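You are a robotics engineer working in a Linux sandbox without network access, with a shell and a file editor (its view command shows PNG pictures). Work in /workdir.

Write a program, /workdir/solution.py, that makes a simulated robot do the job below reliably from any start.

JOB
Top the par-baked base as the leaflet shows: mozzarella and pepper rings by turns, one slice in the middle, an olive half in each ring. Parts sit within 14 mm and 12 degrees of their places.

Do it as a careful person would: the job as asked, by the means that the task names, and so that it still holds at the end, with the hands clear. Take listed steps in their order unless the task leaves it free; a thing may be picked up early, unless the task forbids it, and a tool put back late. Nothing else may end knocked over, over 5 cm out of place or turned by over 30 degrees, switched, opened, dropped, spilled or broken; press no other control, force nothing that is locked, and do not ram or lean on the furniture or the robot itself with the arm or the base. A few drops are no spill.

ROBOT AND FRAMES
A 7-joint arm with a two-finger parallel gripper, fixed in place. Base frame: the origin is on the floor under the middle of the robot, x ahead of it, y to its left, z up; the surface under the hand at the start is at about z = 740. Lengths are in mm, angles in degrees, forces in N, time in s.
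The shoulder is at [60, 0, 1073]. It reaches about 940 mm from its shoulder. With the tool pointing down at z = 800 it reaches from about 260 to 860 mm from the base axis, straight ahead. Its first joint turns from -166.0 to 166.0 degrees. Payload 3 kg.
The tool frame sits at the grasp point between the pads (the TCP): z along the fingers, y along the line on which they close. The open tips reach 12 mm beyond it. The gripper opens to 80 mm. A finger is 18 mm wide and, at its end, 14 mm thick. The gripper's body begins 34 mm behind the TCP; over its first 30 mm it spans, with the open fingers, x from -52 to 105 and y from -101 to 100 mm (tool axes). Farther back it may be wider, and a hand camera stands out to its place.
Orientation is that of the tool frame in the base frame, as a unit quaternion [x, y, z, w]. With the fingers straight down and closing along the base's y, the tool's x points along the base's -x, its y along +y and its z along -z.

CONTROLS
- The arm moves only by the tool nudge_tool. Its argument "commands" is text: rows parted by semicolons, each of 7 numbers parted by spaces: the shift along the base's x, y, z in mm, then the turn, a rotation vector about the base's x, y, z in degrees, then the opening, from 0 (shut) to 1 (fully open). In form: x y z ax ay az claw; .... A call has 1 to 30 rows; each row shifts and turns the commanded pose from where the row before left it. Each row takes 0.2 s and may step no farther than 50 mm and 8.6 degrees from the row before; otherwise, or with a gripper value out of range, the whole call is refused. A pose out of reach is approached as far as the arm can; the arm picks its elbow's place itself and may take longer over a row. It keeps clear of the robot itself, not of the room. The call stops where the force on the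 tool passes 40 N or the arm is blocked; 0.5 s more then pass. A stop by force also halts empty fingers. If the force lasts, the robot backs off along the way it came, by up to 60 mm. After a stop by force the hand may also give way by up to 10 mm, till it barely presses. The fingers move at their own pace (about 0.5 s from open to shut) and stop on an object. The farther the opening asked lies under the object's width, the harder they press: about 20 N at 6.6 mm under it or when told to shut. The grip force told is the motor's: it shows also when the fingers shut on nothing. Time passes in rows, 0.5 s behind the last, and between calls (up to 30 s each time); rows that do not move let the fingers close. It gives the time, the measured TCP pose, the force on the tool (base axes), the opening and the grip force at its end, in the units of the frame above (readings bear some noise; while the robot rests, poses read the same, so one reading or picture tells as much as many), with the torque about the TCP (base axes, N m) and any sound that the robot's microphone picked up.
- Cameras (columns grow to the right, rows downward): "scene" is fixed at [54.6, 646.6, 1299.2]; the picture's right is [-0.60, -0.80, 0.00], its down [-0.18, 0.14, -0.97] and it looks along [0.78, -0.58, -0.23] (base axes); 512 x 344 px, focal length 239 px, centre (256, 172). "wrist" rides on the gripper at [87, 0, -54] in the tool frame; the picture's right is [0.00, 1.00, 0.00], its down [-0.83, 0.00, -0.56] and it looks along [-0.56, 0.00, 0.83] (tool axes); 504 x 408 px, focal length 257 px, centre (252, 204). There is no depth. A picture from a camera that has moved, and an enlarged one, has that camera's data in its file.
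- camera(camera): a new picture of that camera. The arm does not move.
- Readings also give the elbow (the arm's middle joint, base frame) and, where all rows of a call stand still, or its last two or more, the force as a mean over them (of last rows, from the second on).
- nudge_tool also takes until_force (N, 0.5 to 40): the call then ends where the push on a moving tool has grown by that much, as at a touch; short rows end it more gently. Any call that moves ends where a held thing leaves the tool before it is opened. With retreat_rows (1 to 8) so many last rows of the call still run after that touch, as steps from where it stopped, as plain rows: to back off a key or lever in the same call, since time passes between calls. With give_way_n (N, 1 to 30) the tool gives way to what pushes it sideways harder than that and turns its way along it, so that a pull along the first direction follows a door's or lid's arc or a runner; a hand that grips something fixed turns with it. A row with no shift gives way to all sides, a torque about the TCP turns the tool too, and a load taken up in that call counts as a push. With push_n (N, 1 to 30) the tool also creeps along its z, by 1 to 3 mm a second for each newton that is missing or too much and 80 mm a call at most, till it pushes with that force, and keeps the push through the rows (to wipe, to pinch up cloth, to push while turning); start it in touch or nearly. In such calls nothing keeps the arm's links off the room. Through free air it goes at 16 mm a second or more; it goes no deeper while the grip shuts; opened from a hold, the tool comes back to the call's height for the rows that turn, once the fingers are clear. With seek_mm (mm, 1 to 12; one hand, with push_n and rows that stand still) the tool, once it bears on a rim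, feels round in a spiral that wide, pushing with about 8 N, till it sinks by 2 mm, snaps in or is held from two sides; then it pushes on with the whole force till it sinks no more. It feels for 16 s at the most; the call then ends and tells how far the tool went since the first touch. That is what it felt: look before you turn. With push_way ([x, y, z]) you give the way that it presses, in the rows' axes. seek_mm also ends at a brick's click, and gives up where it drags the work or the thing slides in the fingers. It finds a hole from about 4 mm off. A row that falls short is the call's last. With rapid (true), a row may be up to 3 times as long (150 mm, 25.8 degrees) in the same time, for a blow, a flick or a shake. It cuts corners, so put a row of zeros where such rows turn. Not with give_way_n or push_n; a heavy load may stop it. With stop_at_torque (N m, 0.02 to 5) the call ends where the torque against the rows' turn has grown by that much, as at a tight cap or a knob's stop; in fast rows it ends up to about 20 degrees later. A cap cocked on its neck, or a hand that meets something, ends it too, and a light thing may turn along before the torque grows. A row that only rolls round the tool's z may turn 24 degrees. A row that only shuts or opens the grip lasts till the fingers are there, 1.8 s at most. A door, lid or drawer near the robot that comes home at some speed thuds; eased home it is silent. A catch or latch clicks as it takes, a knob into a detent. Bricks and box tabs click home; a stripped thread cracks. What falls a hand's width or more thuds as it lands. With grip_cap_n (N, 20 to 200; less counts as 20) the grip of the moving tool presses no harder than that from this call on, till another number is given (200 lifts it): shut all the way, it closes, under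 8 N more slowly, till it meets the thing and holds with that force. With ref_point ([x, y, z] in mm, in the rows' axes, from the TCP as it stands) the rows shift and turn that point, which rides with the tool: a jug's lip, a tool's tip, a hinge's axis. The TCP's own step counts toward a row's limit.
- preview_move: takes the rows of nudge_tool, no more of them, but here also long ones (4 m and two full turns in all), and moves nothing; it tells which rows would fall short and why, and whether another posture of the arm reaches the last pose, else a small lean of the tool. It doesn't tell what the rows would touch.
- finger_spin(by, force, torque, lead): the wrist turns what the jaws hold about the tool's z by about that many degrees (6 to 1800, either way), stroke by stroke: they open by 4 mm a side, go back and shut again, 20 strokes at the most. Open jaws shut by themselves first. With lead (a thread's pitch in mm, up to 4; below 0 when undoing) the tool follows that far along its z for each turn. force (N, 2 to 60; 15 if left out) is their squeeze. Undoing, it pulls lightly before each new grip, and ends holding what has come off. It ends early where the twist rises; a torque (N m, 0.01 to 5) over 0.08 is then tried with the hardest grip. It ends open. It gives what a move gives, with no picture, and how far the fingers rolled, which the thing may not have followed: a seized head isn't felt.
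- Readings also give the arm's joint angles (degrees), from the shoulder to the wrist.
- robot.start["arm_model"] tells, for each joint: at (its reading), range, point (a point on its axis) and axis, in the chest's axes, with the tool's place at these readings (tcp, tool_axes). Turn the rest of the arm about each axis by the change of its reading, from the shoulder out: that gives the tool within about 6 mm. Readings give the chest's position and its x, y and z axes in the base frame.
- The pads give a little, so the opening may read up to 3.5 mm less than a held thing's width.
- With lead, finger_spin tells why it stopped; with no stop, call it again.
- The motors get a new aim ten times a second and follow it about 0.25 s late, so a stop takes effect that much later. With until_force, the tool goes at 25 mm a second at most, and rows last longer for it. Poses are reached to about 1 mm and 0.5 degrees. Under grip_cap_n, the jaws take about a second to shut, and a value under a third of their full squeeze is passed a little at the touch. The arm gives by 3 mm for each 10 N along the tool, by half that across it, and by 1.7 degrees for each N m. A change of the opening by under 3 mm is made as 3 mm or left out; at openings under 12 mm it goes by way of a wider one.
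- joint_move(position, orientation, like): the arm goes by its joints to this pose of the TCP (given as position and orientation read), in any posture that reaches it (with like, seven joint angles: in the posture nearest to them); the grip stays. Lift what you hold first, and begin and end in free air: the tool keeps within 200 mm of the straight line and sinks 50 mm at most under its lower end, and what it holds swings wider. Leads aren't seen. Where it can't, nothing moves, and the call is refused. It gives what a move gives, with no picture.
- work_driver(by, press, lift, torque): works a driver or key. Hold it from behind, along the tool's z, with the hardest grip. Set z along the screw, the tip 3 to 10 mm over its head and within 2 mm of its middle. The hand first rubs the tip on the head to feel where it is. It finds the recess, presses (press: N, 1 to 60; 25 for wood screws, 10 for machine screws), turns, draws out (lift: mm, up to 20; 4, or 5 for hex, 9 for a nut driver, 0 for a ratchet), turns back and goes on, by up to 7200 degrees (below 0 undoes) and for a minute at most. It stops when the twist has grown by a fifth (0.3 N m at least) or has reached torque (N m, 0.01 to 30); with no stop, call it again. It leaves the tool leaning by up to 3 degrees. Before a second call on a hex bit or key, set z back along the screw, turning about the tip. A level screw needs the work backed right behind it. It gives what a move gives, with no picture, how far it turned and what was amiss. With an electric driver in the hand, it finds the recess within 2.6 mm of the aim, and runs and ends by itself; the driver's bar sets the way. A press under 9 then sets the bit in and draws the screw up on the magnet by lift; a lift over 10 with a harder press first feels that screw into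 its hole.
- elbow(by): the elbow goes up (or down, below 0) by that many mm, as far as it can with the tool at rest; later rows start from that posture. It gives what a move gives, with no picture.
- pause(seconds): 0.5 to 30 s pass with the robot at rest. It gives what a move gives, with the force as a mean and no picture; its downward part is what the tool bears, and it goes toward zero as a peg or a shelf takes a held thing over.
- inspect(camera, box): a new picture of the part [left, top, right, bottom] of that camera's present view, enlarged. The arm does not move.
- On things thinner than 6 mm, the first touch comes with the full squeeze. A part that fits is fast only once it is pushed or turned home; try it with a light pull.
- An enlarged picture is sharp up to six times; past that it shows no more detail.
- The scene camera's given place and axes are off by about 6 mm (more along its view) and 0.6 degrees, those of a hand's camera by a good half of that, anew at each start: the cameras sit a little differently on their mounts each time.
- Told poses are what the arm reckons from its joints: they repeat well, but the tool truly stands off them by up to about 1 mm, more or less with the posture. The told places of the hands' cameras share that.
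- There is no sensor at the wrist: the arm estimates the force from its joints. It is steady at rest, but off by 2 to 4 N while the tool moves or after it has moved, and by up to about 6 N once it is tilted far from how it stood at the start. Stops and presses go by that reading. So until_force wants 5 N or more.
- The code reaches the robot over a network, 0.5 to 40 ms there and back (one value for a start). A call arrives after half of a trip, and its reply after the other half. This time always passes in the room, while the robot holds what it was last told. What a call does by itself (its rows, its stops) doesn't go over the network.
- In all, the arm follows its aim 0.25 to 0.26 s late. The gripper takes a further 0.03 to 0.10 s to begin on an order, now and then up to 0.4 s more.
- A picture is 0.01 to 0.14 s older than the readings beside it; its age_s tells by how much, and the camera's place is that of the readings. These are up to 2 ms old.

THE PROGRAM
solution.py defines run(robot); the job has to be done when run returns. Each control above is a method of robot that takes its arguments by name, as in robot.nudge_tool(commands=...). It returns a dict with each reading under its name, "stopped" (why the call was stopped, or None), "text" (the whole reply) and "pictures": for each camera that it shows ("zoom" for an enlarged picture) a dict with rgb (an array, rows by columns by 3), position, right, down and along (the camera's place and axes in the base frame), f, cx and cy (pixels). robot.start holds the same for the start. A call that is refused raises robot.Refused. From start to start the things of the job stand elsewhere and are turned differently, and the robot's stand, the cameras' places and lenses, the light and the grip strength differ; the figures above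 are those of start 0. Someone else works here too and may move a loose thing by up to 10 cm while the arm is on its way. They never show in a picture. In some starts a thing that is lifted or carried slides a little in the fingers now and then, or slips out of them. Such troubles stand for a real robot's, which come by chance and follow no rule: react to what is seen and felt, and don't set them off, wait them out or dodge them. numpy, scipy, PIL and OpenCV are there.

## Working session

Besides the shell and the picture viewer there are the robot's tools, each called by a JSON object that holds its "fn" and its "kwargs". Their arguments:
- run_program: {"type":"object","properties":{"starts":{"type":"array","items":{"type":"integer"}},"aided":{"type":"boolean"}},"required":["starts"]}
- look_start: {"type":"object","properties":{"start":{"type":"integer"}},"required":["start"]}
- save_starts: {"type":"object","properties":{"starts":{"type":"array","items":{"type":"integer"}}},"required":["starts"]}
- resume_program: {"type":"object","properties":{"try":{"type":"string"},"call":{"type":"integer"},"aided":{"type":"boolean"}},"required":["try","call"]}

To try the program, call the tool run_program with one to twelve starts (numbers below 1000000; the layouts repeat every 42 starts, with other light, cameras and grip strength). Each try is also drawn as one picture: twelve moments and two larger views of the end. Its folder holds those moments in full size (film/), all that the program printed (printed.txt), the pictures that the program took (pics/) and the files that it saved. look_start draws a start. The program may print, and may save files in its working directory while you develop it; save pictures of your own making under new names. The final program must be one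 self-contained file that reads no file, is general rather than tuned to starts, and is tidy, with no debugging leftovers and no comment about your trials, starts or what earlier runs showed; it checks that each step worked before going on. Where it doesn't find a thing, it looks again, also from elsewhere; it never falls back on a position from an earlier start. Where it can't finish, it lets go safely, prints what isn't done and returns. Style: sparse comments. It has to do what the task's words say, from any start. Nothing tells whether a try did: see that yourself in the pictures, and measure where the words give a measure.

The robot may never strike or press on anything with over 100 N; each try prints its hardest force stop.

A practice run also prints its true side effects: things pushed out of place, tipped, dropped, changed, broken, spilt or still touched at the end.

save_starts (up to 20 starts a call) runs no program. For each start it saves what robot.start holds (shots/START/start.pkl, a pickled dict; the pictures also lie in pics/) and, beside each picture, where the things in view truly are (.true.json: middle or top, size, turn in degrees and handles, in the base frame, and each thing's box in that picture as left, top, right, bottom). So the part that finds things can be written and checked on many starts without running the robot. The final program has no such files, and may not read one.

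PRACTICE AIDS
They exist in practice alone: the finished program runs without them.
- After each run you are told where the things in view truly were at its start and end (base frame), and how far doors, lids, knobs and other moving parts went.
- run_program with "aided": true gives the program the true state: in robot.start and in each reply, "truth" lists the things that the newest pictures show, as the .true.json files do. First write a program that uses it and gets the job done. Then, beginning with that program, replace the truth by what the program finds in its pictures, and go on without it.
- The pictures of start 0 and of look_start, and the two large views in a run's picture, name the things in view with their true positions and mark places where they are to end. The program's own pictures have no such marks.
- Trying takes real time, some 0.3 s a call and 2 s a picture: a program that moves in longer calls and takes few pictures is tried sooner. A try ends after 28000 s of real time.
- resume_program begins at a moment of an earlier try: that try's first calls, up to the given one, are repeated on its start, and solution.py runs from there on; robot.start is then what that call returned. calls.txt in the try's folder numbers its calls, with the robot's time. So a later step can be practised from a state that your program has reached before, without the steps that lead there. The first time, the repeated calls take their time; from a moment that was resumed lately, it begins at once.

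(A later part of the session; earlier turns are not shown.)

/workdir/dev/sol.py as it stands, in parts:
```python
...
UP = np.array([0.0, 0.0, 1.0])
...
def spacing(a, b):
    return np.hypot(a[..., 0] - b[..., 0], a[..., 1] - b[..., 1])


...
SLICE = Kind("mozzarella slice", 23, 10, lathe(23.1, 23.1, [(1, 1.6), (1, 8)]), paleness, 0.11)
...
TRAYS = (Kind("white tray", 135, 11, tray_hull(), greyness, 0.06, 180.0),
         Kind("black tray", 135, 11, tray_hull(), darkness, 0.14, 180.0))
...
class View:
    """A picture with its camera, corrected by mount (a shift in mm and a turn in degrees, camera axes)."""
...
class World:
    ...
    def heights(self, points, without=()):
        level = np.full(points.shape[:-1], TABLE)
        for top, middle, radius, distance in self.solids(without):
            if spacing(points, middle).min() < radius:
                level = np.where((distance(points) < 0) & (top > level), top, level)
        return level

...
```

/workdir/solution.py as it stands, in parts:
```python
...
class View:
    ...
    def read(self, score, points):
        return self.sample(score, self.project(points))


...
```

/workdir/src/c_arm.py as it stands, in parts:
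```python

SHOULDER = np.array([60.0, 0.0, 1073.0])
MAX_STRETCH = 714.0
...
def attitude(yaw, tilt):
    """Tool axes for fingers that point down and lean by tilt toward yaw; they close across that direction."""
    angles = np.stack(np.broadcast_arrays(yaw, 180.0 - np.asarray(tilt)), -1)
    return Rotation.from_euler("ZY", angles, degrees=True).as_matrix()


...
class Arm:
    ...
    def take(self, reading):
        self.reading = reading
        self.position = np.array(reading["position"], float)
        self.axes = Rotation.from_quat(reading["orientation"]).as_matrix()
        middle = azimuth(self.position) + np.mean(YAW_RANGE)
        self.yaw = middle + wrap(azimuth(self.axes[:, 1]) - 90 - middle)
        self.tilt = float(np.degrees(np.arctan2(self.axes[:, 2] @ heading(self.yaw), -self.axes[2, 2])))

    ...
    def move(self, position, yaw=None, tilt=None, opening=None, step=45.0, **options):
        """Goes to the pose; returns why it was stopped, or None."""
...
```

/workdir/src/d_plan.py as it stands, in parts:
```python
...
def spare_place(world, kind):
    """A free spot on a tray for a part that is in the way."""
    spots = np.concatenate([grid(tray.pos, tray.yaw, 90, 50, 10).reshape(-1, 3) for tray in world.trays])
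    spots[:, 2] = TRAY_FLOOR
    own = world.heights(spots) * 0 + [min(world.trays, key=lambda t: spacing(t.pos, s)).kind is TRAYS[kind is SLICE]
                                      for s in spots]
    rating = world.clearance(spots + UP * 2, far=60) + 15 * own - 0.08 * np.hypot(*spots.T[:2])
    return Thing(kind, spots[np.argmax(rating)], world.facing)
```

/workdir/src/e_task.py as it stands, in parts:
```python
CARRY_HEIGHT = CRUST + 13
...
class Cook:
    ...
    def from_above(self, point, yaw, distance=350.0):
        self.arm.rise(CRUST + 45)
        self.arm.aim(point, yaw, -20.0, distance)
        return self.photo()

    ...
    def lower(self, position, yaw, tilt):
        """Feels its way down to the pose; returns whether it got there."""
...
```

```bash
cd /workdir; cat src/e_task.py; cat dev/build.py
```

```text
CARRY_HEIGHT = CRUST + 13
HOVER = 68.0
TOUCH = 6.0
LOOKOUTS = ((0, 275), (0, -275), (0, 0), (-150, 200), (-150, -200), (-60, 420), (-60, -420), (-220, 0),
            (90, 320), (90, -320))


class Stuck(Exception):
    pass


class Cook:
    def __init__(self, robot):
        self.robot, self.arm = robot, Arm(robot)
        self.mount = np.zeros(6)
        self.world = self.held = None
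        self.failed_grips, self.redone = [], []

    def photo(self):
        return View(self.robot.camera(camera="wrist")["pictures"]["wrist"], self.mount, self.arm.fingers())

    def close_up(self, point, half_size):
        """An enlarged picture of the surroundings of a point."""
        whole = self.whole_view()
        size = np.array(self.robot.start["pictures"]["wrist"]["rgb"].shape[1::-1])
        half = np.minimum(np.ceil(half_size * whole.scale(point) * size / size[1]), size // 2)
        middle = np.clip(whole.project(point).round(), half, size - half)
        box = [int(v) for v in (*(middle - half), *(middle + half))]
        return View(self.robot.inspect(camera="wrist", box=box)["pictures"]["zoom"], self.mount, self.arm.fingers())

    def whole_view(self):
        """The wrist camera's geometry at the present pose, without a picture."""
        right, along = self.arm.axes[:, 1], self.arm.axes @ CAMERA_ALONG
        return View(dict(self.robot.start["pictures"]["wrist"], position=self.arm.position + self.arm.axes @ CAMERA,
                         right=right, down=np.cross(along, right), along=along), self.mount)

    def from_above(self, point, yaw, distance=350.0):
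        self.arm.rise(CRUST + 45)
        self.arm.aim(point, yaw, -20.0, distance)
        return self.photo()

    def seek_base(self):
        """A picture of the whole base from above, and the base in it."""
        def glimpses():
            if self.world:
                yield View(self.from_above(self.world.base.pos, self.world.facing).picture, self.mount)
            yield View(self.robot.camera(camera="scene")["pictures"]["scene"])
            yield self.photo()
            here = azimuth(self.arm.position)
            for bearing in sorted(np.arange(-80.0, 81, 40), key=lambda b: abs(b - here)):
                self.arm.move(420 * heading(bearing) + UP * (TABLE + 340), bearing, 0.0, FULL_OPENING)
                yield self.photo()

        for glimpse in glimpses():
            guess = find_base(glimpse)
            for _ in range(2):
                if not guess:
                    break
                view = self.from_above(guess.pos, azimuth(guess.pos))
                guess = find_base(view)
                if guess and guess.match > 0.75:
                    return view, guess
        raise Stuck("the base was not found")

    def survey(self):
        """Finds everything, and the true seat of the wrist camera."""
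        view, base = self.seek_base()
        leaflet = find_leaflet(view, base)
        for skew in (20, -20):
            leaflet = leaflet or find_leaflet(self.from_above(base.pos + 80 * heading(azimuth(base.pos)),
                                                              azimuth(base.pos) + skew), base)
        if not leaflet:
            raise Stuck("the leaflet was not found")
        self.world = world = World(base, *leaflet)
        self.arm.keep_out = world.leaflet_distance
        views = [view] + self.find_trays()
        for view in views:
            world.update(view)
        landmarks = [p for p in world.parts if p.kind is SLICE] or [p for p in world.parts if p.kind is RING]
        if not landmarks:
            raise Stuck("no toppings were found")
        landmark = min(landmarks, key=lambda p: np.hypot(*p.pos[:2])).pos
        for swing in (-75, 30, 135):
            self.arm.aim(landmark + UP * 5, azimuth(landmark) + swing, 0.0, 170)
            views.append(self.photo())
        for _ in range(2):
            self.mount = calibrate(views, world.parts, self.mount)
            views = [View(view.picture, self.mount, view.hidden_by) for view in views]
            world.base = fit_base(views[0], world.base)
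            world.trays = [max((fit_tray(view, tray) for view in views), key=lambda t: t.match)
                           for tray in world.trays]
            world.parts = []
            for view in views:
                world.update(view)
        world.facing, world.leaflet = find_leaflet(views[0], world.base) or leaflet
        world.pattern_yaw = world.facing
        print("mount", self.mount.round(1), "base", world.base.pos.round(1), "facing %.1f" % world.facing, [sum(p.kind is k for p in world.parts) for k in TOPPINGS], len(world.trays))  #T

    def find_trays(self):
        """Looks for a tray on either side of the base and returns the pictures."""
        world, views = self.world, []
        world.trays = []
        for side in (-1, 1):
            for ahead, left in ((0, 275), (-50, 340), (-120, 250)):
                centre = world.point(ahead, side * left)
                views.append(self.from_above(centre, world.facing))
                tray = find_tray(views[-1], centre, world.facing)
                if tray and tray.match > 0.7:
                    world.trays.append(tray)
                    break
        return views

    def overview(self):
        """Measures the base and all that is on it from above."""
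        world = self.world
        view = self.from_above(world.base.pos, self.arm.yaw if abs(self.arm.yaw - world.facing) < 40 else world.facing,
                               270)
        base = fit_base(view, world.base)
        if base.match < 0.7:
            view, base = self.seek_base()
        moved = spacing(base.pos, world.base.pos) > 5
        world.base = base
        world.update(view)
        outer = [azimuth(p.pos - base.pos) - 45 - world.pattern_yaw for p in world.parts
                 if p.kind is SLICE and abs(spacing(p.pos, base.pos) - PATTERN_RADIUS) < 6]
        if moved and outer:
            world.pattern_yaw += float(np.median(wrap(np.array(outer), 90)))
        print("overview", base.pos.round(1), "m%.2f" % base.match, "MOVED" * int(moved))  #T

    def base_is_in_place(self, view):
        base = fit_base(view, self.world.base)
        return base.seen < 0.25 or (base.match > 0.5 * base.seen and spacing(base.pos, self.world.base.pos) < 8)

    def look(self):
        """Takes a picture from where the hand is; returns False if it had to go and look further."""
        world, view = self.world, self.photo()
        if not self.base_is_in_place(view):
            print("base seems moved")  #T
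            self.overview()
            return False
        for i, tray in enumerate(world.trays):
            now = fit_tray(view, tray, (5, 3, 2), anchor=1.0)
            if now.seen > 0.3 and now.match < 0.35 * now.seen:
                print("tray seems moved", tray.kind.name, now.seen, now.match)  #T
                for view in self.find_trays():
                    world.update(view)
                return False
            if now.seen > 0.3 and spacing(view.origin, tray.pos) < 200:
                world.trays[i] = now
        world.update(view)
        return True

    def study(self, part):
        """Measures an olive half in an enlarged picture."""
        if part.kind is OLIVE and part in self.world.parts:
            part.doubt = np.inf
            self.world.review(self.close_up(part.pos + UP * 5, 22), part)

    def is_set(self, place):
        """The part that fills a place; the limits widen, within the job's, where it was done over before."""
        tries = sum(kind is place.kind and spacing(pos, place.pos) < 20 for kind, pos in self.redone)
        if place.kind is OLIVE:
            return self.world.occupant(place, 12, 11.5)
        return self.world.occupant(place, *((6, 7) if tries < 3 else (12, 11)))

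    def open_places(self, kind):
        return [place for place in self.world.places(kind) if not self.is_set(place)]

    def loose(self, kind):
        done = [self.is_set(place) for place in self.world.places(kind)]
        return [part for part in self.world.parts if part.kind is kind and part not in done]

    def search(self, kind, rounds):
        """Looks round the table, anew each round, until a loose part of this kind is known."""
        world, here = self.world, self.arm.position
        spots = [world.point(*spot) for spot in LOOKOUTS]
        for spot in sorted(spots[:3], key=lambda s: spacing(s, here)) + spots[3:]:
            view = self.from_above(spot, world.facing + (0, 60, -60)[rounds % 3], (290, 220, 250)[rounds % 3])
            world.update(view)
            if self.loose(kind):
                return True
        return False

    def plan(self, part):
        shunned = [yaw for pos, yaw in self.failed_grips if spacing(pos, part.pos) < 12]
        return plan_grip(self.world, self.arm, part, shunned)

    def hover(self, part):
        """Brings the hand over the part and measures it there; returns the grip, or None."""
        arm = self.arm
        for _ in range(3):
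            grip = self.plan(part)
            arm.rise(CRUST + 35)
            if grip:
                arm.move(grip.position - attitude(grip.yaw, grip.tilt)[:, 2] * HOVER + UP * 0.3 * abs(grip.tilt),
                         grip.yaw, grip.tilt, grip.wide)
            else:
                arm.aim(part.pos, azimuth(part.pos), -10.0, 180)
            part.doubt, before = np.inf, part.pos
            steady = self.look()
            if steady:
                self.study(part)
            if part not in self.world.parts:
                return None
            if steady and np.isfinite(part.doubt) and spacing(before, part.pos) < 15:
                return self.plan(part)
        return None

    def lower(self, position, yaw, tilt):
        """Feels its way down to the pose; returns whether it got there."""
        arm = self.arm
        for step in (3.0, 1.0):
            arm.move(position, yaw, tilt, step=step, until_force=TOUCH)
            miss = arm.position - position
            if np.linalg.norm(miss) < 1.1 or miss[2] > 2.5:
                break
        return abs(miss[2]) < 1.6 and np.linalg.norm(miss) < 3

    def pick(self, part, grip):
        """Takes the part up to the height for carrying; returns whether it is held."""
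        arm, world = self.arm, self.world
        arm.move(grip.position + UP * 16, grip.yaw, grip.tilt, grip.wide, step=25)
        now = fit(self.photo(), part)
        print("pick", part.kind.name, part.pos.round(1), "yaw %.0f m%.2f" % (part.yaw, part.match), part.slope.round(2) if part.slope.any() else "", "grip %.0f/%.0f w%.0f/%.1f c%.1f" % (grip.yaw, grip.tilt, grip.wide, grip.shut, grip.cost), "now", (now.pos - part.pos)[:2].round(1), "%.2f/%.2f" % (now.match, now.seen))  #T
        if now.match < 0.3 * now.seen or spacing(now.pos, part.pos) > 5:
            self.failed_grips.append((part.pos, grip.yaw))
            return False
        self.failed_grips.append((part.pos, grip.yaw))
        if not self.lower(grip.position, grip.yaw, grip.tilt):
            return False
        slope = np.degrees(np.arctan(heading(arm.yaw) @ part.slope))
        self.held = Held(part.kind, (part.pos - arm.position) @ arm.axes, part.yaw - arm.yaw, arm.tilt - slope, grip)
        arm.set_jaws(grip.shut, grip_cap_n=200 if part.kind is SLICE else 20)
        arm.rise(arm.position[2] + max(CARRY_HEIGHT - part.pos[2], 12), step=12)
        if self.check_hand():
            world.parts.remove(part)
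            return True
        self.let_go()
        return False

    def check_hand(self):
        """Whether the part is still between the fingers; notes how it lies there."""
        held, arm = self.held, self.arm
        expected = held.thing(arm)
        view = self.close_up(expected.pos + UP * 5, 22) if held.kind is OLIVE else self.photo()
        found = fit(view, expected, (9, 5, 2.5, 1.5))
        if held.kind.period and found.match < 0.7 * found.seen:
            found = max(found, fit_any_yaw(view, found), key=lambda t: t.match)
        in_sight = found.match > max(0.5 * found.seen, 0.15) and abs(found.swell) < 1.3 and has_colour(view, found)
        print("  hand", (found.pos - expected.pos)[:2].round(1), "yaw %.1f" % wrap(found.yaw - expected.yaw, held.kind.period or 1), "m%.2f/%.2f sw%.1f" % (found.match, found.seen, found.swell), in_sight, "w%.1f F%.1f" % (arm.reading["opening"], arm.reading["grip_force"]))  #T
        if held.kind is not SLICE and arm.reading["grip_force"] < 1.5:
            return False
        if in_sight:
            held.offset = (found.pos - arm.position) @ arm.axes
            held.yaw = found.yaw - arm.yaw
        return in_sight or held.kind is not SLICE

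    def let_go(self):
        grip, self.held = self.held.grip, None
        self.arm.set_jaws(grip.wide)

    def put(self, places):
        """Carries the held part to one of the places and lets it down; returns that place, or None if it is lost."""
        arm, held = self.arm, self.held
        for _ in range(5):
            plan = plan_release(self.world, arm, held, places)
            if not plan:
                break
            place, position, yaw = plan
            above = position * [1, 1, 0] + UP * (CARRY_HEIGHT - (attitude(yaw, held.tilt) @ held.offset)[2])
            if spacing(arm.position, position) > 9 or abs(arm.yaw - yaw) > 20:
                places = [place]
                arm.move(np.maximum(above, position + UP * 6 - [9e9, 9e9, 0]), yaw, held.tilt, step=30)
                if not self.check_hand():
                    self.let_go()
                    return None
                continue
            arm.move(position + UP * 6, yaw, held.tilt, step=8)
            self.lower(position, yaw, held.tilt)
            print("  put", place.pos.round(1), "drop %.1f" % ((position + attitude(yaw, held.tilt) @ held.offset)[2] - place.pos[2]), "yaw %.0f" % yaw, (arm.position - position).round(1))  #T
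            self.let_go()
            return place
        raise Stuck(f"there is no room to put down a {held.kind.name}")

    def transfer(self, part, grip, places):
        """Moves a part to one of the places and looks at the outcome."""
        arm, world = self.arm, self.world
        source = part.pos
        if not self.pick(part, grip):
            arm.rise(CRUST + 60)
            self.look()
            return
        place = self.put(places)
        arm.rise(arm.position[2] + 12, step=8)
        arm.move(arm.position - arm.axes[:, 2] * (HOVER - 12) + UP * 0.3 * abs(arm.tilt))
        steady = self.look()
        if place:
            self.redone.append((place.kind, place.pos))
            for landed in world.parts:
                if steady and spacing(landed.pos, place.pos) < 25:
                    self.study(landed)
            for p in world.parts: p.kind is place.kind and spacing(p.pos, place.pos) < 30 and print("  ->", (p.pos - place.pos).round(1), "yaw %.1f m%.2f" % (wrap(p.yaw - place.yaw, p.kind.period or 1), p.match))  #T
        else:
            print("  LOST")  #T
            world.update(self.from_above((source + arm.position) / 2 * [1, 1, 0] + UP * SAUCE, world.facing, 290))

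    def push(self, part):
        """Slides a part that is too hemmed in for the fingers; returns whether there was a way."""
        arm = self.arm
        stroke = plan_push(self.world, arm, part)
        print("push", part.kind.name, part.pos.round(1), stroke)  #T
        if not stroke:
            return False
        start, end, yaw = stroke
        arm.move(start + UP * 45, yaw, 0.0, 0.0)
        arm.move(start + UP * 8, yaw, 0.0, step=20)
        if self.lower(start, yaw, 0.0):
            arm.move(end, yaw, 0.0, step=3)
        arm.rise(arm.position[2] + HOVER)
        self.look()
        return True

    def set_aside(self, part):
        grip = self.hover(part)
        if grip and self.world.trays:
            self.transfer(part, grip, [spare_place(self.world, part.kind)])

    def dig_out(self, part):
        """Takes the nearest other part away, and then this one."""
        others = [p for p in self.world.parts if p is not part and spacing(p.pos, part.pos) < 70]
        for other in sorted(others, key=lambda p: spacing(p.pos, part.pos))[:2]:
            self.set_aside(other)
            if part in self.world.parts and self.plan(part):
                self.set_aside(part)
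                return

    def targets(self, kind):
        """The open places of a kind, those farthest from the loose parts first; olives go to their rings."""
        world, places = self.world, self.open_places(kind)
        if kind is OLIVE:
            rings = [world.occupant(replace(place, kind=RING), 14, 45) for place in places]
            places = [replace(place, pos=(3 * ring.pos + place.pos) / 4) for place, ring in zip(places, rings) if ring]
        return places

    def step(self, kind):
        """Sets one part of this kind, or works toward that."""
        world = self.world
        loose = self.loose(kind)

        def urgency(part):
            on_base = spacing(part.pos, world.base.pos) < BOARD_RADIUS + part.kind.radius
            grip = self.plan(part)
            return (grip.cost if grip else 20) - 30 * on_base - 0.1 * part.pos[2] - 2 * part.match

        part = min(loose, key=urgency)
        grip = self.hover(part)
        if part not in self.loose(kind):
            return
        if not grip or grip.cost > 5:
            if self.push(part):
                return
            if not grip:
                self.dig_out(part)
                return
        places = self.targets(kind)
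        free = [place for place in places if not any(
            other is not part and spacing(other.pos, place.pos) < 0.85 * (other.kind.radius + kind.radius)
            and not (kind is OLIVE and other.kind is RING or kind is RING and other.kind is OLIVE
                     and spacing(other.pos, place.pos) < 6) for other in world.parts)]
        if free:
            near_home = spacing(part.pos, world.base.pos) < BOARD_RADIUS
            self.transfer(part, grip, [(min if near_home else max)(free, key=lambda p: spacing(p.pos, part.pos))])
        elif places:
            self.set_aside(min((p for p in world.parts if p is not part), key=lambda p: spacing(p.pos, places[0].pos)))

    def top(self):
        """Works through the leaflet's steps until a look from above shows every part in its place."""
        efforts, searches = dict.fromkeys(TOPPINGS, 0), dict.fromkeys(TOPPINGS, 0)
        checked = False
        while True:
            kind = next((k for k in TOPPINGS if self.targets(k) and efforts[k] < 16 and searches[k] < 3), None)
            if not kind:
                if checked:
                    return
                self.overview()
                checked = True
                continue
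            checked = False
            if self.loose(kind):
                efforts[kind] += 1
                self.step(kind)
            else:
                print("search", kind.name)  #T
                self.overview()
                if self.targets(kind) and not self.loose(kind) and not self.search(kind, searches[kind]):
                    searches[kind] += 1
                efforts[kind] += 0.5

    def withdraw(self):
        """Puts down what is held and takes the hand away."""
        arm = self.arm
        if self.held:
            under = self.held.thing(arm).pos
            floor = self.world.heights(grid(under, 0.0, 45, 45, 3)).max()
            arm.move(arm.position - UP * max(under[2] - floor - 3, 0), step=4, until_force=TOUCH)
            self.let_go()
        arm.rise(TABLE + 160)
        arm.move(np.hypot(*arm.position[:2]).clip(0, 450) * heading(azimuth(arm.position)) + UP * (TABLE + 260),
                 azimuth(arm.position), 0.0, FULL_OPENING)

    def report(self):
        for kind in TOPPINGS:
            missing = sum(not self.world.occupant(place, 13, 12) for place in self.world.places(kind))
            if missing:
                print(f"Not done: {missing} x {kind.name} not in place.")


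def calibrate(views, parts, mount):
    """The camera's seat for which the slices and rings stand in the same places in all the views."""
    marks = [part for part in parts if part.kind is not OLIVE]
    sightings = []
    for view in views:
        found = [(i, fit(view, fit(view, mark, (14, 8, 4)))) for i, mark in enumerate(marks)
                 if spacing(view.origin, mark.pos) < 1.5 * (view.origin[2] - mark.pos[2])]
        found = [(i, mark.pos + UP * 5) for i, mark in found if mark.match > 0.7 and not mark.slope.any()]
        if found:
            index, points = (np.array(column) for column in zip(*found))
            weights = [[1 / (0.5 + 0.4 * view.scale(point))] for point in points]
            sightings.append((view.picture, index, points[:, 2:], view.project(points), weights))

    def misses(x):
        spots = x[6:].reshape(-1, 2)
        return np.concatenate([x[:6] / [4, 4, 4, 0.4, 0.4, 0.4], 0.002 * (x[6:] - start[6:])] + [
            ((View(picture, x[:6]).project(np.hstack([spots[index], z])) - pixels) * weights).ravel()
            for picture, index, z, pixels, weights in sightings])

    start = np.concatenate([mount] + [mark.pos[:2] for mark in marks])
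    return least_squares(misses, start, loss="soft_l1", f_scale=1.0).x[:6]


def run(robot):
    cook = Cook(robot)
    try:
        cook.survey()
        cook.top()
    except (Stuck, robot.Refused) as trouble:
        print(f"Stopped: {trouble}.")
    cook.withdraw()
    if cook.world:
        cook.report()
    else:
        print("Not done: nothing was put on the base.")
import glob,re,sys
s=''.join(open(f).read() for f in sorted(glob.glob('/workdir/src/[a-z]_*.py')))
open('/workdir/dev/sol.py','w').write(s)
if len(sys.argv)>1:
    if sys.argv[1]=='final': s=''.join(l for l in s.splitlines(True) if not l.rstrip().endswith('#T'))
    open('/workdir/solution.py','w').write(s)
```

```bash
cd /workdir/dev; python3 build.py dev; python3 -c "import ast;ast.parse(open('/workdir/solution.py').read())"
```

```text
(no output)
```

{"fn": "run_program", "kwargs": {"starts": [0]}}

```text
start 0: the program ran to its end; ended at 273 s after 234 calls; force stops 0; side effects: none; picture: runs/020_start0/film.png
truly, at the start (base frame, mm): mozzarella slice middle [648.0, 220.0, 749.0], turned -45.0 degrees; mozzarella slice middle [690.0, 300.0, 749.0], turned 53.0 degrees; mozzarella slice middle [733.0, 220.0, 749.0], turned 9.0 degrees; mozzarella slice middle [791.0, 296.0, 749.0], turned -62.0 degrees; mozzarella slice middle [818.0, 220.0, 749.0], turned -162.0 degrees; green pepper ring middle [802.0, -250.0, 748.0], turned 45.0 degrees; green pepper ring middle [802.0, -330.0, 748.0], turned 92.0 degrees; green pepper ring middle [722.0, -250.0, 748.0], turned 26.0 degrees; green pepper ring middle [722.0, -330.0, 748.0], turned 17.0 degrees; black olive half middle [659.0, -255.0, 749.0], turned 178.0 degrees; black olive half middle [659.0, -325.0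, 749.0], turned 168.0 degrees; black olive half middle [609.0, -267.0, 749.0], turned -16.0 degrees; black olive half middle [621.0, -371.0, 749.0], turned 149.0 degrees; par-baked base middle [712.0, -20.0, 759.0], turned -90.0 degrees; round serving board middle [712.0, -20.0, 746.0], turned -90.0 degrees; white tray middle [717.0, -290.0, 745.0], turned -90.0 degrees
truly, at the end (base frame, mm): mozzarella slice middle [710.0, -21.0, 764.0], turned -60.0 degrees; mozzarella slice middle [764.0, -75.0, 764.0], turned -22.0 degrees; mozzarella slice middle [657.0, -75.0, 764.0], turned 1.0 degrees; mozzarella slice middle [656.0, 35.0, 764.0], turned -122.0 degrees; mozzarella slice middle [764.0, 34.0, 764.0], turned -169.0 degrees; green pepper ring middle [787.0, -21.0, 763.0], turned 93.0 degrees; green pepper ring middle [712.0, -96.0, 763.0], turned 4.0 degrees; green pepper ring middle [712.0, 55.0, 763.0], turned 93.0 degrees; green pepper ring middle [634.0, -20.0, 763.0], turned 1.0 degrees; black olive half middle [710.0, 55.0, 764.0], turned 91.0 degrees; black olive half middle [788.0, -22.0, 764.0], turned -90.0 degrees; black olive half middle [636.0, -20.0, 764.0], turned 93.0 degrees; black olive half middle [711.0, -97.0, 764.0], turned 96.0 degrees; par-baked base middle [712.0, -20.0, 759.0], turned -90.0 degrees; round serving board middle [712.0, -20.0, 746.0], turned -90.0 degrees
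.2] 1.00/1.00
  hand [0.2 0.5] yaw 2.5 m0.41/0.59 sw0.6 True w44.0 F5.3
  hand [0.4 1.3] yaw -4.7 m0.52/0.59 sw0.8 True w44.0 F6.1
  put [711.6  57.1 759. ] drop 11.5 yaw 47 [ 0.5 -0.8 -0. ]
  -> [ 0.4 -1.   0. ] yaw 2.3 m1.00
pick pepper ring [ 722.8 -328.6  744. ] yaw 17 m1.00  grip -28/0 w58/42.0 c0.1 now [-0.4  0.3] 1.00/1.00
  hand [1.9 2. ] yaw 0.1 m0.55/0.62 sw0.9 True w44.0 F6.9
  hand [-1.3  0. ] yaw -0.7 m0.58/0.61 sw0.9 True w44.0 F8.0
  put [635.6 -18.9 759. ] drop 11.5 yaw -45 [ 0.4  0.6 -0.4]
  -> [-0.4 -0.   0. ] yaw 1.1 m1.00
pick pepper ring [ 803.7 -248.   744. ] yaw 44 m1.00  grip -1/0 w58/42.0 c0.4 now [-1.8 -0.7] 1.00/1.00
  hand [-0.3  1.3] yaw 8.8 m0.48/0.62 sw0.4 True w44.0 F6.1
  hand [0.1 0.3] yaw -10.5 m0.56/0.61 sw0.8 True w44.0 F5.8
  put [787.6 -19.  759. ] drop 10.0 yaw 47 [-0.1  0.2 -0.2]
  -> [-0.1 -0.5  0. ] yaw 2.8 m1.00
pick pepper ring [ 802.  -329.6  744. ] yaw 2 m1.00  grip 137/-15 w58/42.0 c0.9 now [-0.4 -0.3] 1.00/1.00
  hand [0.3 0.6] yaw 1.2 m0.58/0.64 sw0.0 True w44.0 F6.1
  hand [-1.1  1. ] yaw -4.8 m0.56/0.64 sw0.5 True w44.0 F6.9
  put [711.5 -94.9 759. ] drop 10.0 yaw 48 [ 0.1 -0.2 -0.2]
  -> [-0.  -0.1  0. ] yaw 3.0 m1.00
pick olive half [ 659.5 -253.5  744. ] yaw -4 m0.98  grip -4/0 w28/13.8 c0.0 now [-0.1 -0.2] 1.00/1.00
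  hand [1.5 1.1] yaw 3.4 m0.48/0.50 sw0.3 True w16.1 F7.3
  hand [-0.7  1.8] yaw -2.1 m0.25/0.48 sw0.1 True w16.1 F7.3
  put [711.9  56.4 759. ] drop 10.0 yaw -91 [-0.8 -0.2  0.7]
  -> [-1.1 -0.2  0. ] yaw 2.8 m0.83
pick olive half [ 659.7 -323.1  744. ] yaw -13 m1.00  grip -13/0 w28/13.8 c0.0 now [-0.3 -0.1] 1.00/1.00
  hand [2.1 1.2] yaw 1.5 m0.53/0.53 sw0.3 True w16.1 F8.0
  hand [1.  1.5] yaw -0.5 m0.48/0.50 sw0.3 True w16.1 F8.1
  put [787.5 -19.3 759. ] drop 10.0 yaw 89 [0.1 0.8 0.6]
  -> [-0.3 -1.   0. ] yaw -2.1 m1.00
pick olive half [ 609.4 -265.6  744. ] yaw -16 m1.00  grip -16/0 w28/13.8 c0.0 now [-0.1  0.2] 1.00/1.00
  hand [1.1 1.1] yaw -1.0 m0.67/0.67 sw0.2 True w16.4 F7.1
  hand [1.7 1.6] yaw -3.0 m0.52/0.52 sw0.2 True w16.4 F7.3
  put [635.3 -18.9 759. ] drop 10.0 yaw 94 [ 0.4 -0.1 -0.3]
  -> [ 0.2 -0.4  0. ] yaw 4.7 m1.00
pick olive half [ 621.1 -369.6  744. ] yaw -27 m0.89  grip 85/0 w32/18.1 c3.1 now [-0.2  0.2] 0.80/1.00
  hand [ 0.4 -0.1] yaw -7.3 m0.58/0.58 sw0.1 True w20.1 F7.4
  hand [-1.   0.7] yaw -2.7 m0.55/0.62 sw0.2 True w20.1 F7.4
  put [711.5 -95.  759. ] drop 8.5 yaw 32 [-0.3 -0.1  0. ]
  -> [-0.4 -0.2  0. ] yaw 5.7 m1.00
overview [712.1 -18.7 759. ] m1.00
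```

View /workdir/runs/020_start0/film.png

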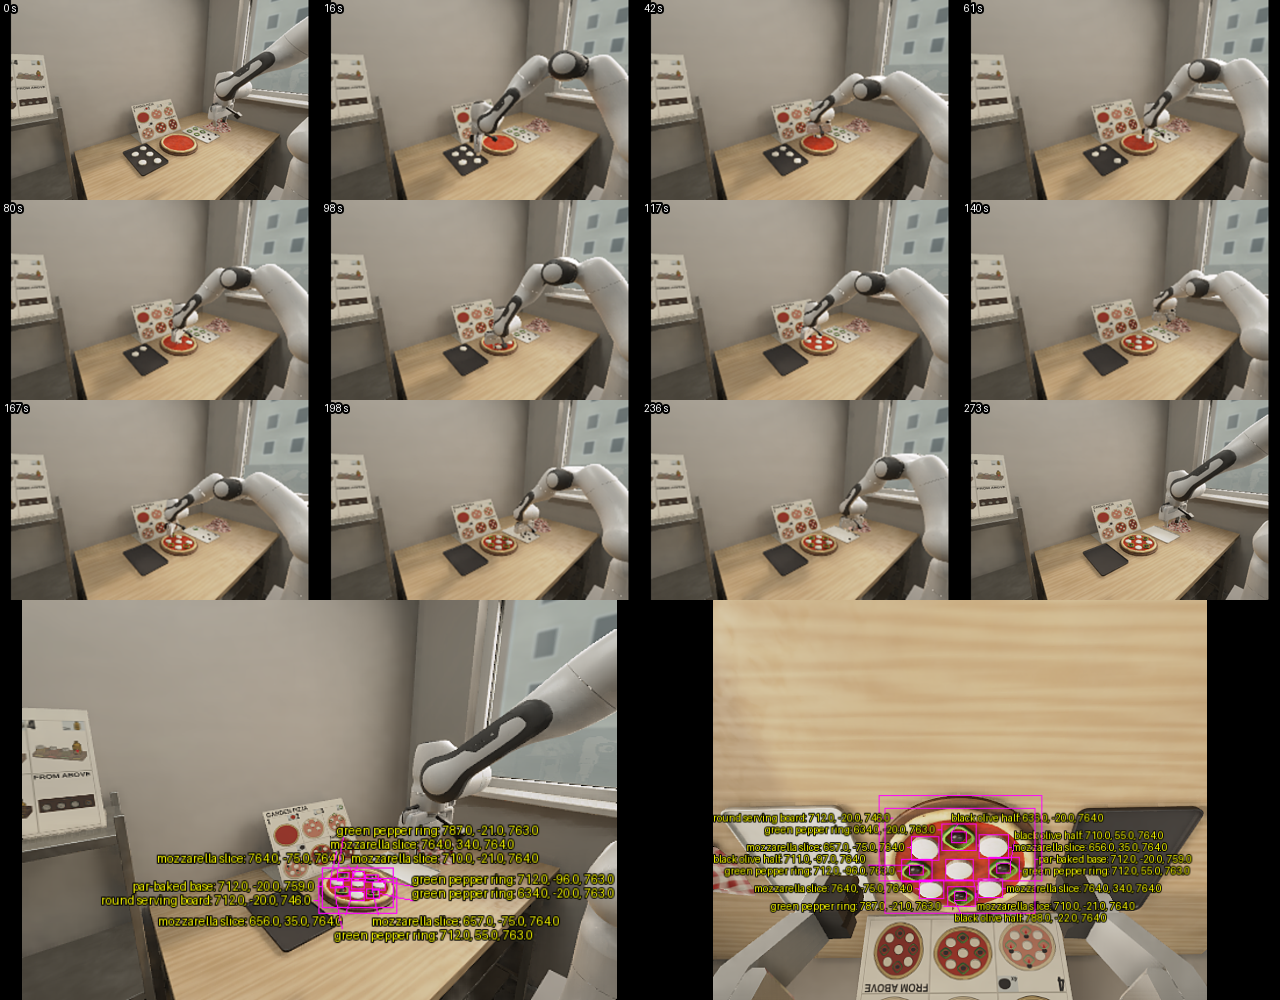

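```bash
cd /workdir/runs/020_start0; ls; head -40 printed.txt; head -30 calls.txt | cut -c1-200
```

```text
calls.txt
film
film.png
pics
printed.txt
solution.py
mount [ 1.4 -1.   1.9 -0.3 -0.1  0. ] base [711.6 -18.9 759. ] facing -0.0 [5, 4, 4] 2
pick mozzarella slice [691.1 300.9 744. ] yaw 0 m0.95  grip 45/0 w57/43.0 c0.0 now [-0.4 -0.1] 0.83/1.00
  hand [-1.2  1.5] yaw 0.0 m0.45/0.61 sw-0.1 True w43.4 F0.5
  hand [-1.2  1.6] yaw -0.0 m0.52/0.64 sw-0.1 True w43.4 F1.0
  put [765.3 -72.7 759. ] drop 2.5 yaw -30 [-0.4  0.3  0.4]
  -> [-0.6 -1.6  0. ] yaw 0.0 m0.94
pick mozzarella slice [733.9 220.9 744. ] yaw -0 m0.98  grip 38/0 w57/43.0 c0.0 now [-0.4 -0. ] 0.89/1.00
  hand [-1.8  2.8] yaw 0.0 m0.38/0.61 sw0.3 True w42.8 F1.3
  hand [ 0.4 -0.4] yaw -0.0 m0.47/0.62 sw0.0 True w42.8 F0.9
  put [657.8 -72.7 759. ] drop 2.5 yaw 30 [0.2 0.1 0.1]
  -> [ 0.1 -1.   0. ] yaw 0.0 m1.00
pick mozzarella slice [649.  220.8 744. ] yaw -0 m1.00  grip 38/0 w57/43.0 c0.0 now [-0.3  0.3] 1.00/1.00
  hand [-0.3  1.3] yaw 0.0 m0.59/0.59 sw-0.5 True w43.1 F1.0
  hand [-0.1  0.3] yaw -0.0 m0.59/0.59 sw-0.4 True w43.1 F1.2
  put [711.6 -18.9 759. ] drop 2.5 yaw 23 [-0.1 -0.4 -0.4]
  -> [-0.5 -1.   0. ] yaw 0.0 m1.00
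pick mozzarella slice [792.3 296.9 744. ] yaw -0 m0.98  grip 38/5 w57/43.0 c0.4 now [-1.4 -0.7] 0.95/1.00
  hand [0.4 0.9] yaw -0.0 m0.55/0.59 sw-0.2 True w42.2 F1.1
  hand [-0.7  0.8] yaw -0.0 m0.44/0.58 sw-0.0 True w42.2 F1.3
  put [657.8  34.8 759. ] drop 2.5 yaw -22 [0.2 0.2 0.5]
  -> [-1.   1.1  0. ] yaw 0.0 m0.89
pick mozzarella slice [818.9 220.7 744. ] yaw -0 m0.95  grip 30/5 w57/43.0 c0.4 now [0.  0.1] 0.86/1.00
  hand [-1.  2.] yaw -0.0 m0.45/0.59 sw-0.0 True w42.2 F0.9
  hand [ 0.7 -0.9] yaw 0.0 m0.42/0.58 sw0.1 True w42.2 F1.3
  put [765.3  34.8 759. ] drop 2.5 yaw 23 [0.7 0.1 0.8]
  -> [ 0.1 -0.1  0. ] yaw 0.0 m0.98
pick pepper ring [ 722.7 -248.6  744. ] yaw 26 m1.00  grip -19/0 w58/42.0 c0.1 now [-0.3  0.2] 1.00/1.00
  hand [0.2 0.5] yaw 2.5 m0.41/0.59 sw0.6 True w44.0 F5.3
  hand [0.4 1.3] yaw -4.7 m0.52/0.59 sw0.8 True w44.0 F6.1
  put [711.6  57.1 759. ] drop 11.5 yaw 47 [ 0.5 -0.8 -0. ]
  -> [ 0.4 -1.   0. ] yaw 2.3 m1.00
pick pepper ring [ 722.8 -328.6  744. ] yaw 17 m1.00  grip -28/0 w58/42.0 c0.1 now [-0.4  0.3] 1.00/1.00
  hand [1.9 2. ] yaw 0.1 m0.55/0.62 sw0.9 True w44.0 F6.9
  hand [-1.3  0. ] yaw -0.7 m0.58/0.61 sw0.9 True w44.0 F8.0
  put [635.6 -18.9 759. ] drop 11.5 yaw -45 [ 0.4  0.6 -0.4]
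  -> [-0.4 -0.   0. ] yaw 1.1 m1.00
pick pepper ring [ 803.7 -248.   744. ] yaw 44 m1.00  grip -1/0 w58/42.0 c0.4 now [-1.8 -0.7] 1.00/1.00
  hand [-0.3  1.3] yaw 8.8 m0.48/0.62 sw0.4 True w44.0 F6.1
  hand [0.1 0.3] yaw -10.5 m0.56/0.61 sw0.8 True w44.0 F5.8
  put [787.6 -19.  759. ] drop 10.0 yaw 47 [-0.1  0.2 -0.2]
1 0.0 s camera
2 2.2 s nudge_tool
3 2.2 s camera
4 4.6 s nudge_tool
5 4.6 s camera
6 8.5 s nudge_tool
7 8.5 s camera
8 12.8 s nudge_tool
9 12.9 s camera
10 16.4 s nudge_tool
11 16.4 s camera
12 20.0 s nudge_tool
13 20.0 s camera
14 29.7 s nudge_tool
15 29.7 s camera
16 31.4 s nudge_tool
17 31.4 s camera
18 33.3 s nudge_tool
19 34.5 s nudge_tool
20 36.0 s nudge_tool
21 36.0 s camera
22 39.4 s nudge_tool
23 39.4 s camera
24 40.6 s nudge_tool
25 41.9 s nudge_tool
26 43.0 s nudge_tool
27 44.2 s nudge_tool
28 45.3 s nudge_tool
29 46.4 s nudge_tool
30 46.4 s camera
```

```bash
cd /workdir/runs/020_start0; ls film | head -40; ls pics | head; ls pics | wc -l; du -sh . ; df -h /workdir | tail -1; nproc
```

```text
00_0s.png
01_16s.png
02_42s.png
03_61s.png
04_80s.png
05_98s.png
06_117s.png
07_140s.png
08_167s.png
09_198s.png
10_236s.png
11_273s.png
000_scene.json
000_scene.png
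000_wrist.json
000_wrist.png
001_scene.json
001_scene.png
003_wrist.json
003_wrist.png
005_wrist.json
005_wrist.png
166
24M	.
/dev/vda        252G  1.9G   80G   3% /
2
```

```bash
cd /workdir/src; python3 - <<'E'
import re
for f in ['c_arm.py','e_task.py']:
    L=open(f).read().splitlines(True)
    L=[l.replace('print(','trace(') if l.rstrip().endswith('#T') else l for l in L]
    open(f,'w').write(''.join(L))
s=open('c_arm.py').read()
s=s.replace('''SHOULDER = np.array''','''CLOCK = [0.0]  #T
def trace(*a): open("trace.txt", "a").write("%5.1f " % CLOCK[0] + " ".join(map(str, a)) + "\\n")  #T
SHOULDER = np.array''',1)
s=s.replace('''        self.reading = reading
''','''        self.reading = reading
        CLOCK[0] = reading["time"]  #T
''',1)
open('c_arm.py','w').write(s)

s=open('e_task.py').read()
s=s.replace('''yield View(self.from_above(self.world.base.pos, self.world.facing).picture, self.mount)''','''yield self.from_above(self.world.base.pos, self.world.facing)''')
s=s.replace('''        if now.match < 0.3 * now.seen or spacing(now.pos, part.pos) > 5:
            self.failed_grips.append((part.pos, grip.yaw))
            return False
        self.failed_grips.append((part.pos, grip.yaw))
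        if not self.lower(grip.position, grip.yaw, grip.tilt):
''','''        self.tried_grips.append((part.pos, grip.yaw))
        if now.match < 0.3 * now.seen or spacing(now.pos, part.pos) > 5:
            return False
        if not self.lower(grip.position, grip.yaw, grip.tilt):
''')
s=s.replace('failed_grips','tried_grips')
s=s.replace('''            above = position * [1, 1, 0] + UP * (CARRY_HEIGHT - (attitude(yaw, held.tilt) @ held.offset)[2])
            if spacing(arm.position, position) > 9 or abs(arm.yaw - yaw) > 20:
                places = [place]
                arm.move(np.maximum(above, position + UP * 6 - [9e9, 9e9, 0]), yaw, held.tilt, step=30)
''','''            level = (position + attitude(yaw, held.tilt) @ held.offset)[2]
            if spacing(arm.position, position) > 9 or abs(arm.yaw - yaw) > 20:
                places = [place]
                arm.move(position + UP * max(CARRY_HEIGHT - level, 6), yaw, held.tilt, step=30)
''')
s=s.replace('''"drop %.1f" % ((position + attitude(yaw, held.tilt) @ held.offset)[2] - place.pos[2])''','''"drop %.1f" % (level - place.pos[2])''')
open('e_task.py','w').write(s)

s=open('d_plan.py').read()
s=s.replace('''    own = world.heights(spots) * 0 + [min(world.trays, key=lambda t: spacing(t.pos, s)).kind is TRAYS[kind is SLICE]
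                                      for s in spots]
''','''    own = np.array([min(world.trays, key=lambda t: spacing(t.pos, s)).kind is TRAYS[kind is SLICE] for s in spots])
''')
open('d_plan.py','w').write(s)
E
cd ../dev; python3 build.py dev
```

```text
(no output)
```

{"fn": "run_program", "kwargs": {"starts": [18,14,16,20]}}

```text
start 18: the program ran to its end; ended at 421 s after 349 calls; force stops 0; side effects: none; picture: runs/021_start18/film.png
truly, at the start (base frame, mm): mozzarella slice middle [574.0, 221.0, 749.0], turned -41.0 degrees; mozzarella slice middle [610.0, 304.0, 749.0], turned 57.0 degrees; mozzarella slice middle [658.0, 227.0, 749.0], turned 13.0 degrees; mozzarella slice middle [696.0, 310.0, 749.0], turned 175.0 degrees; mozzarella slice middle [743.0, 233.0, 749.0], turned -158.0 degrees; green pepper ring middle [765.0, -253.0, 748.0], turned -137.0 degrees; green pepper ring middle [784.0, -340.0, 748.0], turned -134.0 degrees; green pepper ring middle [673.0, -254.0, 748.0], turned 32.0 degrees; green pepper ring middle [681.0, -334.0, 748.0], turned 23.0 degrees; black tray middle [656.0, 267.0, 745.0], turned -86.0 degrees
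truly, at the end (base frame, mm): mozzarella slice middle [608.0, 32.0, 764.0], turned -109.0 degrees; mozzarella slice middle [715.0, 35.0, 764.0], turned 41.0 degrees; mozzarella slice middle [715.0, -75.0, 764.0], turned -42.0 degrees; mozzarella slice middle [607.0, -72.0, 764.0], turned 152.0 degrees; mozzarella slice middle [663.0, -18.0, 764.0], turned -170.0 degrees; green pepper ring middle [738.0, -21.0, 763.0], turned -85.0 degrees; green pepper ring middle [663.0, -91.0, 763.0], turned -88.0 degrees; green pepper ring middle [586.0, -19.0, 763.0], turned 5.0 degrees; green pepper ring middle [662.0, 56.0, 763.0], turned 96.0 degrees; black olive half middle [662.0, 56.0, 764.0], turned -87.0 degrees; black olive half middle [738.0, -22.0, 764.0], turned 81.0 degrees; black olive half middle [661.0, -93.0, 764.0], turned 91.0 degrees; black olive half middle [586.0, -20.0, 764.0], turned 94.0 degrees; par-baked base middle [662.0, -20.0, 759.0], turned -90.0 degrees; round serving board middle [662.0, -20.0, 746.0], turned -90.0 degrees; black tray middle [656.0, 267.0, 745.0], turned -86.0 degrees

start 14: the program ran to its end; ended at 316 s after 261 calls; force stops 0; side effects: none; picture: runs/021_start14/film.png
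truly, at the start (base frame, mm): mozzarella slice middle [563.0, 295.0, 749.0], turned 68.0 degrees; mozzarella slice middle [623.0, 379.0, 749.0], turned 57.0 degrees; mozzarella slice middle [671.0, 302.0, 749.0], turned 13.0 degrees; mozzarella slice middle [709.0, 384.0, 749.0], turned 175.0 degrees; mozzarella slice middle [756.0, 307.0, 749.0], turned -158.0 degrees; green pepper ring middle [758.0, -169.0, 748.0], turned 32.0 degrees; green pepper ring middle [742.0, -247.0, 748.0], turned 80.0 degrees; green pepper ring middle [680.0, -152.0, 748.0], turned 14.0 degrees; green pepper ring middle [634.0, -249.0, 748.0], turned -37.0 degrees; black olive half middle [618.0, -144.0, 749.0], turned 166.0 degrees; black olive half middle [585.0, -294.0, 745.0], turned 115.0 degrees; black olive half middle [573.0, -100.0, 749.0], turned 103.0 degrees; black olive half middle [548.0, -194.0, 749.0], turned -172.0 degrees; par-baked base middle [662.0, 80.0, 759.0], turned -90.0 degrees; round serving board middle [662.0, 80.0, 746.0], turned -90.0 degrees
truly, at the end (base frame, mm): mozzarella slice middle [717.0, 135.0, 764.0], turned 53.0 degrees; mozzarella slice middle [661.0, 80.0, 764.0], turned 41.0 degrees; mozzarella slice middle [715.0, 26.0, 764.0], turned -56.0 degrees; mozzarella slice middle [607.0, 25.0, 764.0], turned 145.0 degrees; mozzarella slice middle [609.0, 135.0, 764.0], turned 134.0 degrees; green pepper ring middle [738.0, 81.0, 763.0], turned 94.0 degrees; green pepper ring middle [663.0, 156.0, 763.0], turned 89.0 degrees; green pepper ring middle [586.0, 80.0, 763.0], turned -2.0 degrees; green pepper ring middle [662.0, 4.0, 763.0], turned -88.0 degrees; black olive half middle [663.0, 155.0, 764.0], turned -89.0 degrees; black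 olive half middle [586.0, 79.0, 764.0], turned 94.0 degrees; black olive half middle [661.0, 2.0, 764.0], turned 90.0 degrees; black olive half middle [738.0, 80.0, 764.0], turned -87.0 degrees; par-baked base middle [662.0, 80.0, 759.0], turned -90.0 degrees; round serving board middle [662.0, 80.0, 746.0], turned -90.0 degrees; white tray middle [667.0, -190.0, 745.0], turned -102.0 degrees

start 16: the program ran to its end; ended at 326 s after 251 calls; force stops 0; side effects: none; picture: runs/021_start16/film.png
truly, at the start (base frame, mm): mozzarella slice middle [258.0, 652.0, 749.0], turned 5.0 degrees; mozzarella slice middle [312.0, 718.0, 749.0], turned 59.0 degrees; green pepper ring middle [716.0, 429.0, 748.0], turned 90.0 degrees; green pepper ring middle [773.0, 372.0, 748.0], turned 137.0 degrees; green pepper ring middle [660.0, 372.0, 748.0], turned 71.0 degrees; green pepper ring middle [716.0, 315.0, 748.0], turned 62.0 degrees; black olive half middle [619.0, 324.0, 749.0], turned -137.0 degrees; black olive half middle [668.0, 274.0, 749.0], turned -147.0 degrees; black olive half middle [555.0, 302.0, 749.0], turned -112.0 degrees; black olive half middle [639.0, 245.0, 749.0], turned -150.0 degrees; white tray middle [685.0, 340.0, 745.0], turned -45.0 degrees; par-baked base middle [482.0, 525.0, 759.0], turned -45.0 degrees; round serving board middle [482.0, 525.0, 746.0], turned -45.0 degrees
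truly, at the end (base frame, mm): mozzarella slice middle [484.0, 526.0, 764.0], turned -11.0 degrees; mozzarella slice middle [557.0, 523.0, 764.0], turned 28.0 degrees; mozzarella slice middle [485.0, 451.0, 764.0], turned 42.0 degrees; mozzarella slice middle [405.0, 524.0, 764.0], turned 131.0 degrees; mozzarella slice middle [483.0, 601.0, 764.0], turned 135.0 degrees; green pepper ring middle [537.0, 578.0, 763.0], turned 138.0 degrees; green pepper ring middle [537.0, 471.0, 763.0], turned 47.0 degrees; green pepper ring middle [429.0, 578.0, 763.0], turned 48.0 degrees; green pepper ring middle [428.0, 471.0, 763.0], turned 42.0 degrees; black olive half middle [428.0, 578.0, 764.0], turned -45.0 degrees; black olive half middle [538.0, 577.0, 764.0], turned -43.0 degrees; black olive half middle [536.0, 471.0, 764.0], turned -48.0 degrees; black olive half middle [428.0, 470.0, 764.0], turned -42.0 degrees; par-baked base middle [482.0, 525.0, 759.0], turned -45.0 degrees; round serving board middle [482.0, 525.0, 746.0], turned -45.0 degrees

start 20: the program ran to its end; ended at 374 s after 317 calls; force stops 0; side effects: topping pepper3 broken; picture: runs/021_start20/film.png
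truly, at the start (base frame, mm): mozzarella slice middle [594.0, 167.0, 749.0], turned -47.0 degrees; mozzarella slice middle [639.0, 246.0, 749.0], turned 51.0 degrees; mozzarella slice middle [679.0, 164.0, 749.0], turned 7.0 degrees; mozzarella slice middle [724.0, 242.0, 749.0], turned 169.0 degrees; mozzarella slice middle [763.0, 161.0, 749.0], turned -164.0 degrees; green pepper ring middle [752.0, -300.0, 748.0], turned 44.0 degrees; green pepper ring middle [752.0, -380.0, 748.0], turned 92.0 degrees; green pepper ring middle [672.0, -300.0, 748.0], turned 26.0 degrees; green pepper ring middle [672.0, -380.0, 748.0], turned 17.0 degrees; black olive half middle [609.0, -305.0, 749.0], turned 178.0 degrees; black olive half middle [609.0, -375.0, 749.0], turned 168.0 degrees; black olive half middle [544.0, -309.0, 749.0], turned -101.0 degrees; black olive half middle [519.0, -395.0, 745.0], turned 33.0 degrees
truly, at the end (base frame, mm): mozzarella slice middle [717.0, -124.0, 764.0], turned -102.0 degrees; mozzarella slice middle [716.0, -16.0, 764.0], turned 40.0 degrees; mozzarella slice middle [662.0, -71.0, 764.0], turned -8.0 degrees; mozzarella slice middle [608.0, -125.0, 764.0], turned 153.0 degrees; mozzarella slice middle [608.0, -16.0, 764.0], turned -153.0 degrees; green pepper ring middle [664.0, 7.0, 763.0], turned -178.0 degrees; green pepper ring middle [663.0, -146.0, 763.0], turned 4.0 degrees; green pepper ring middle [739.0, -66.0, 764.0], turned -180.0 degrees; green pepper ring middle [586.0, -69.0, 763.0], turned -3.0 degrees; black olive half middle [663.0, 7.0, 764.0], turned -89.0 degrees; black olive half middle [739.0, -67.0, 764.0], turned -89.0 degrees; black olive half middle [662.0, -146.0, 764.0], turned -80.0 degrees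; black olive half middle [585.0, -71.0, 764.0], turned 93.0 degrees; par-baked base middle [662.0, -70.0, 759.0], turned -90.0 degrees; round serving board middle [662.0, -70.0, 746.0], turned -90.0 degrees; black tray middle [680.0, 204.0, 745.0], turned -92.0 degrees
```

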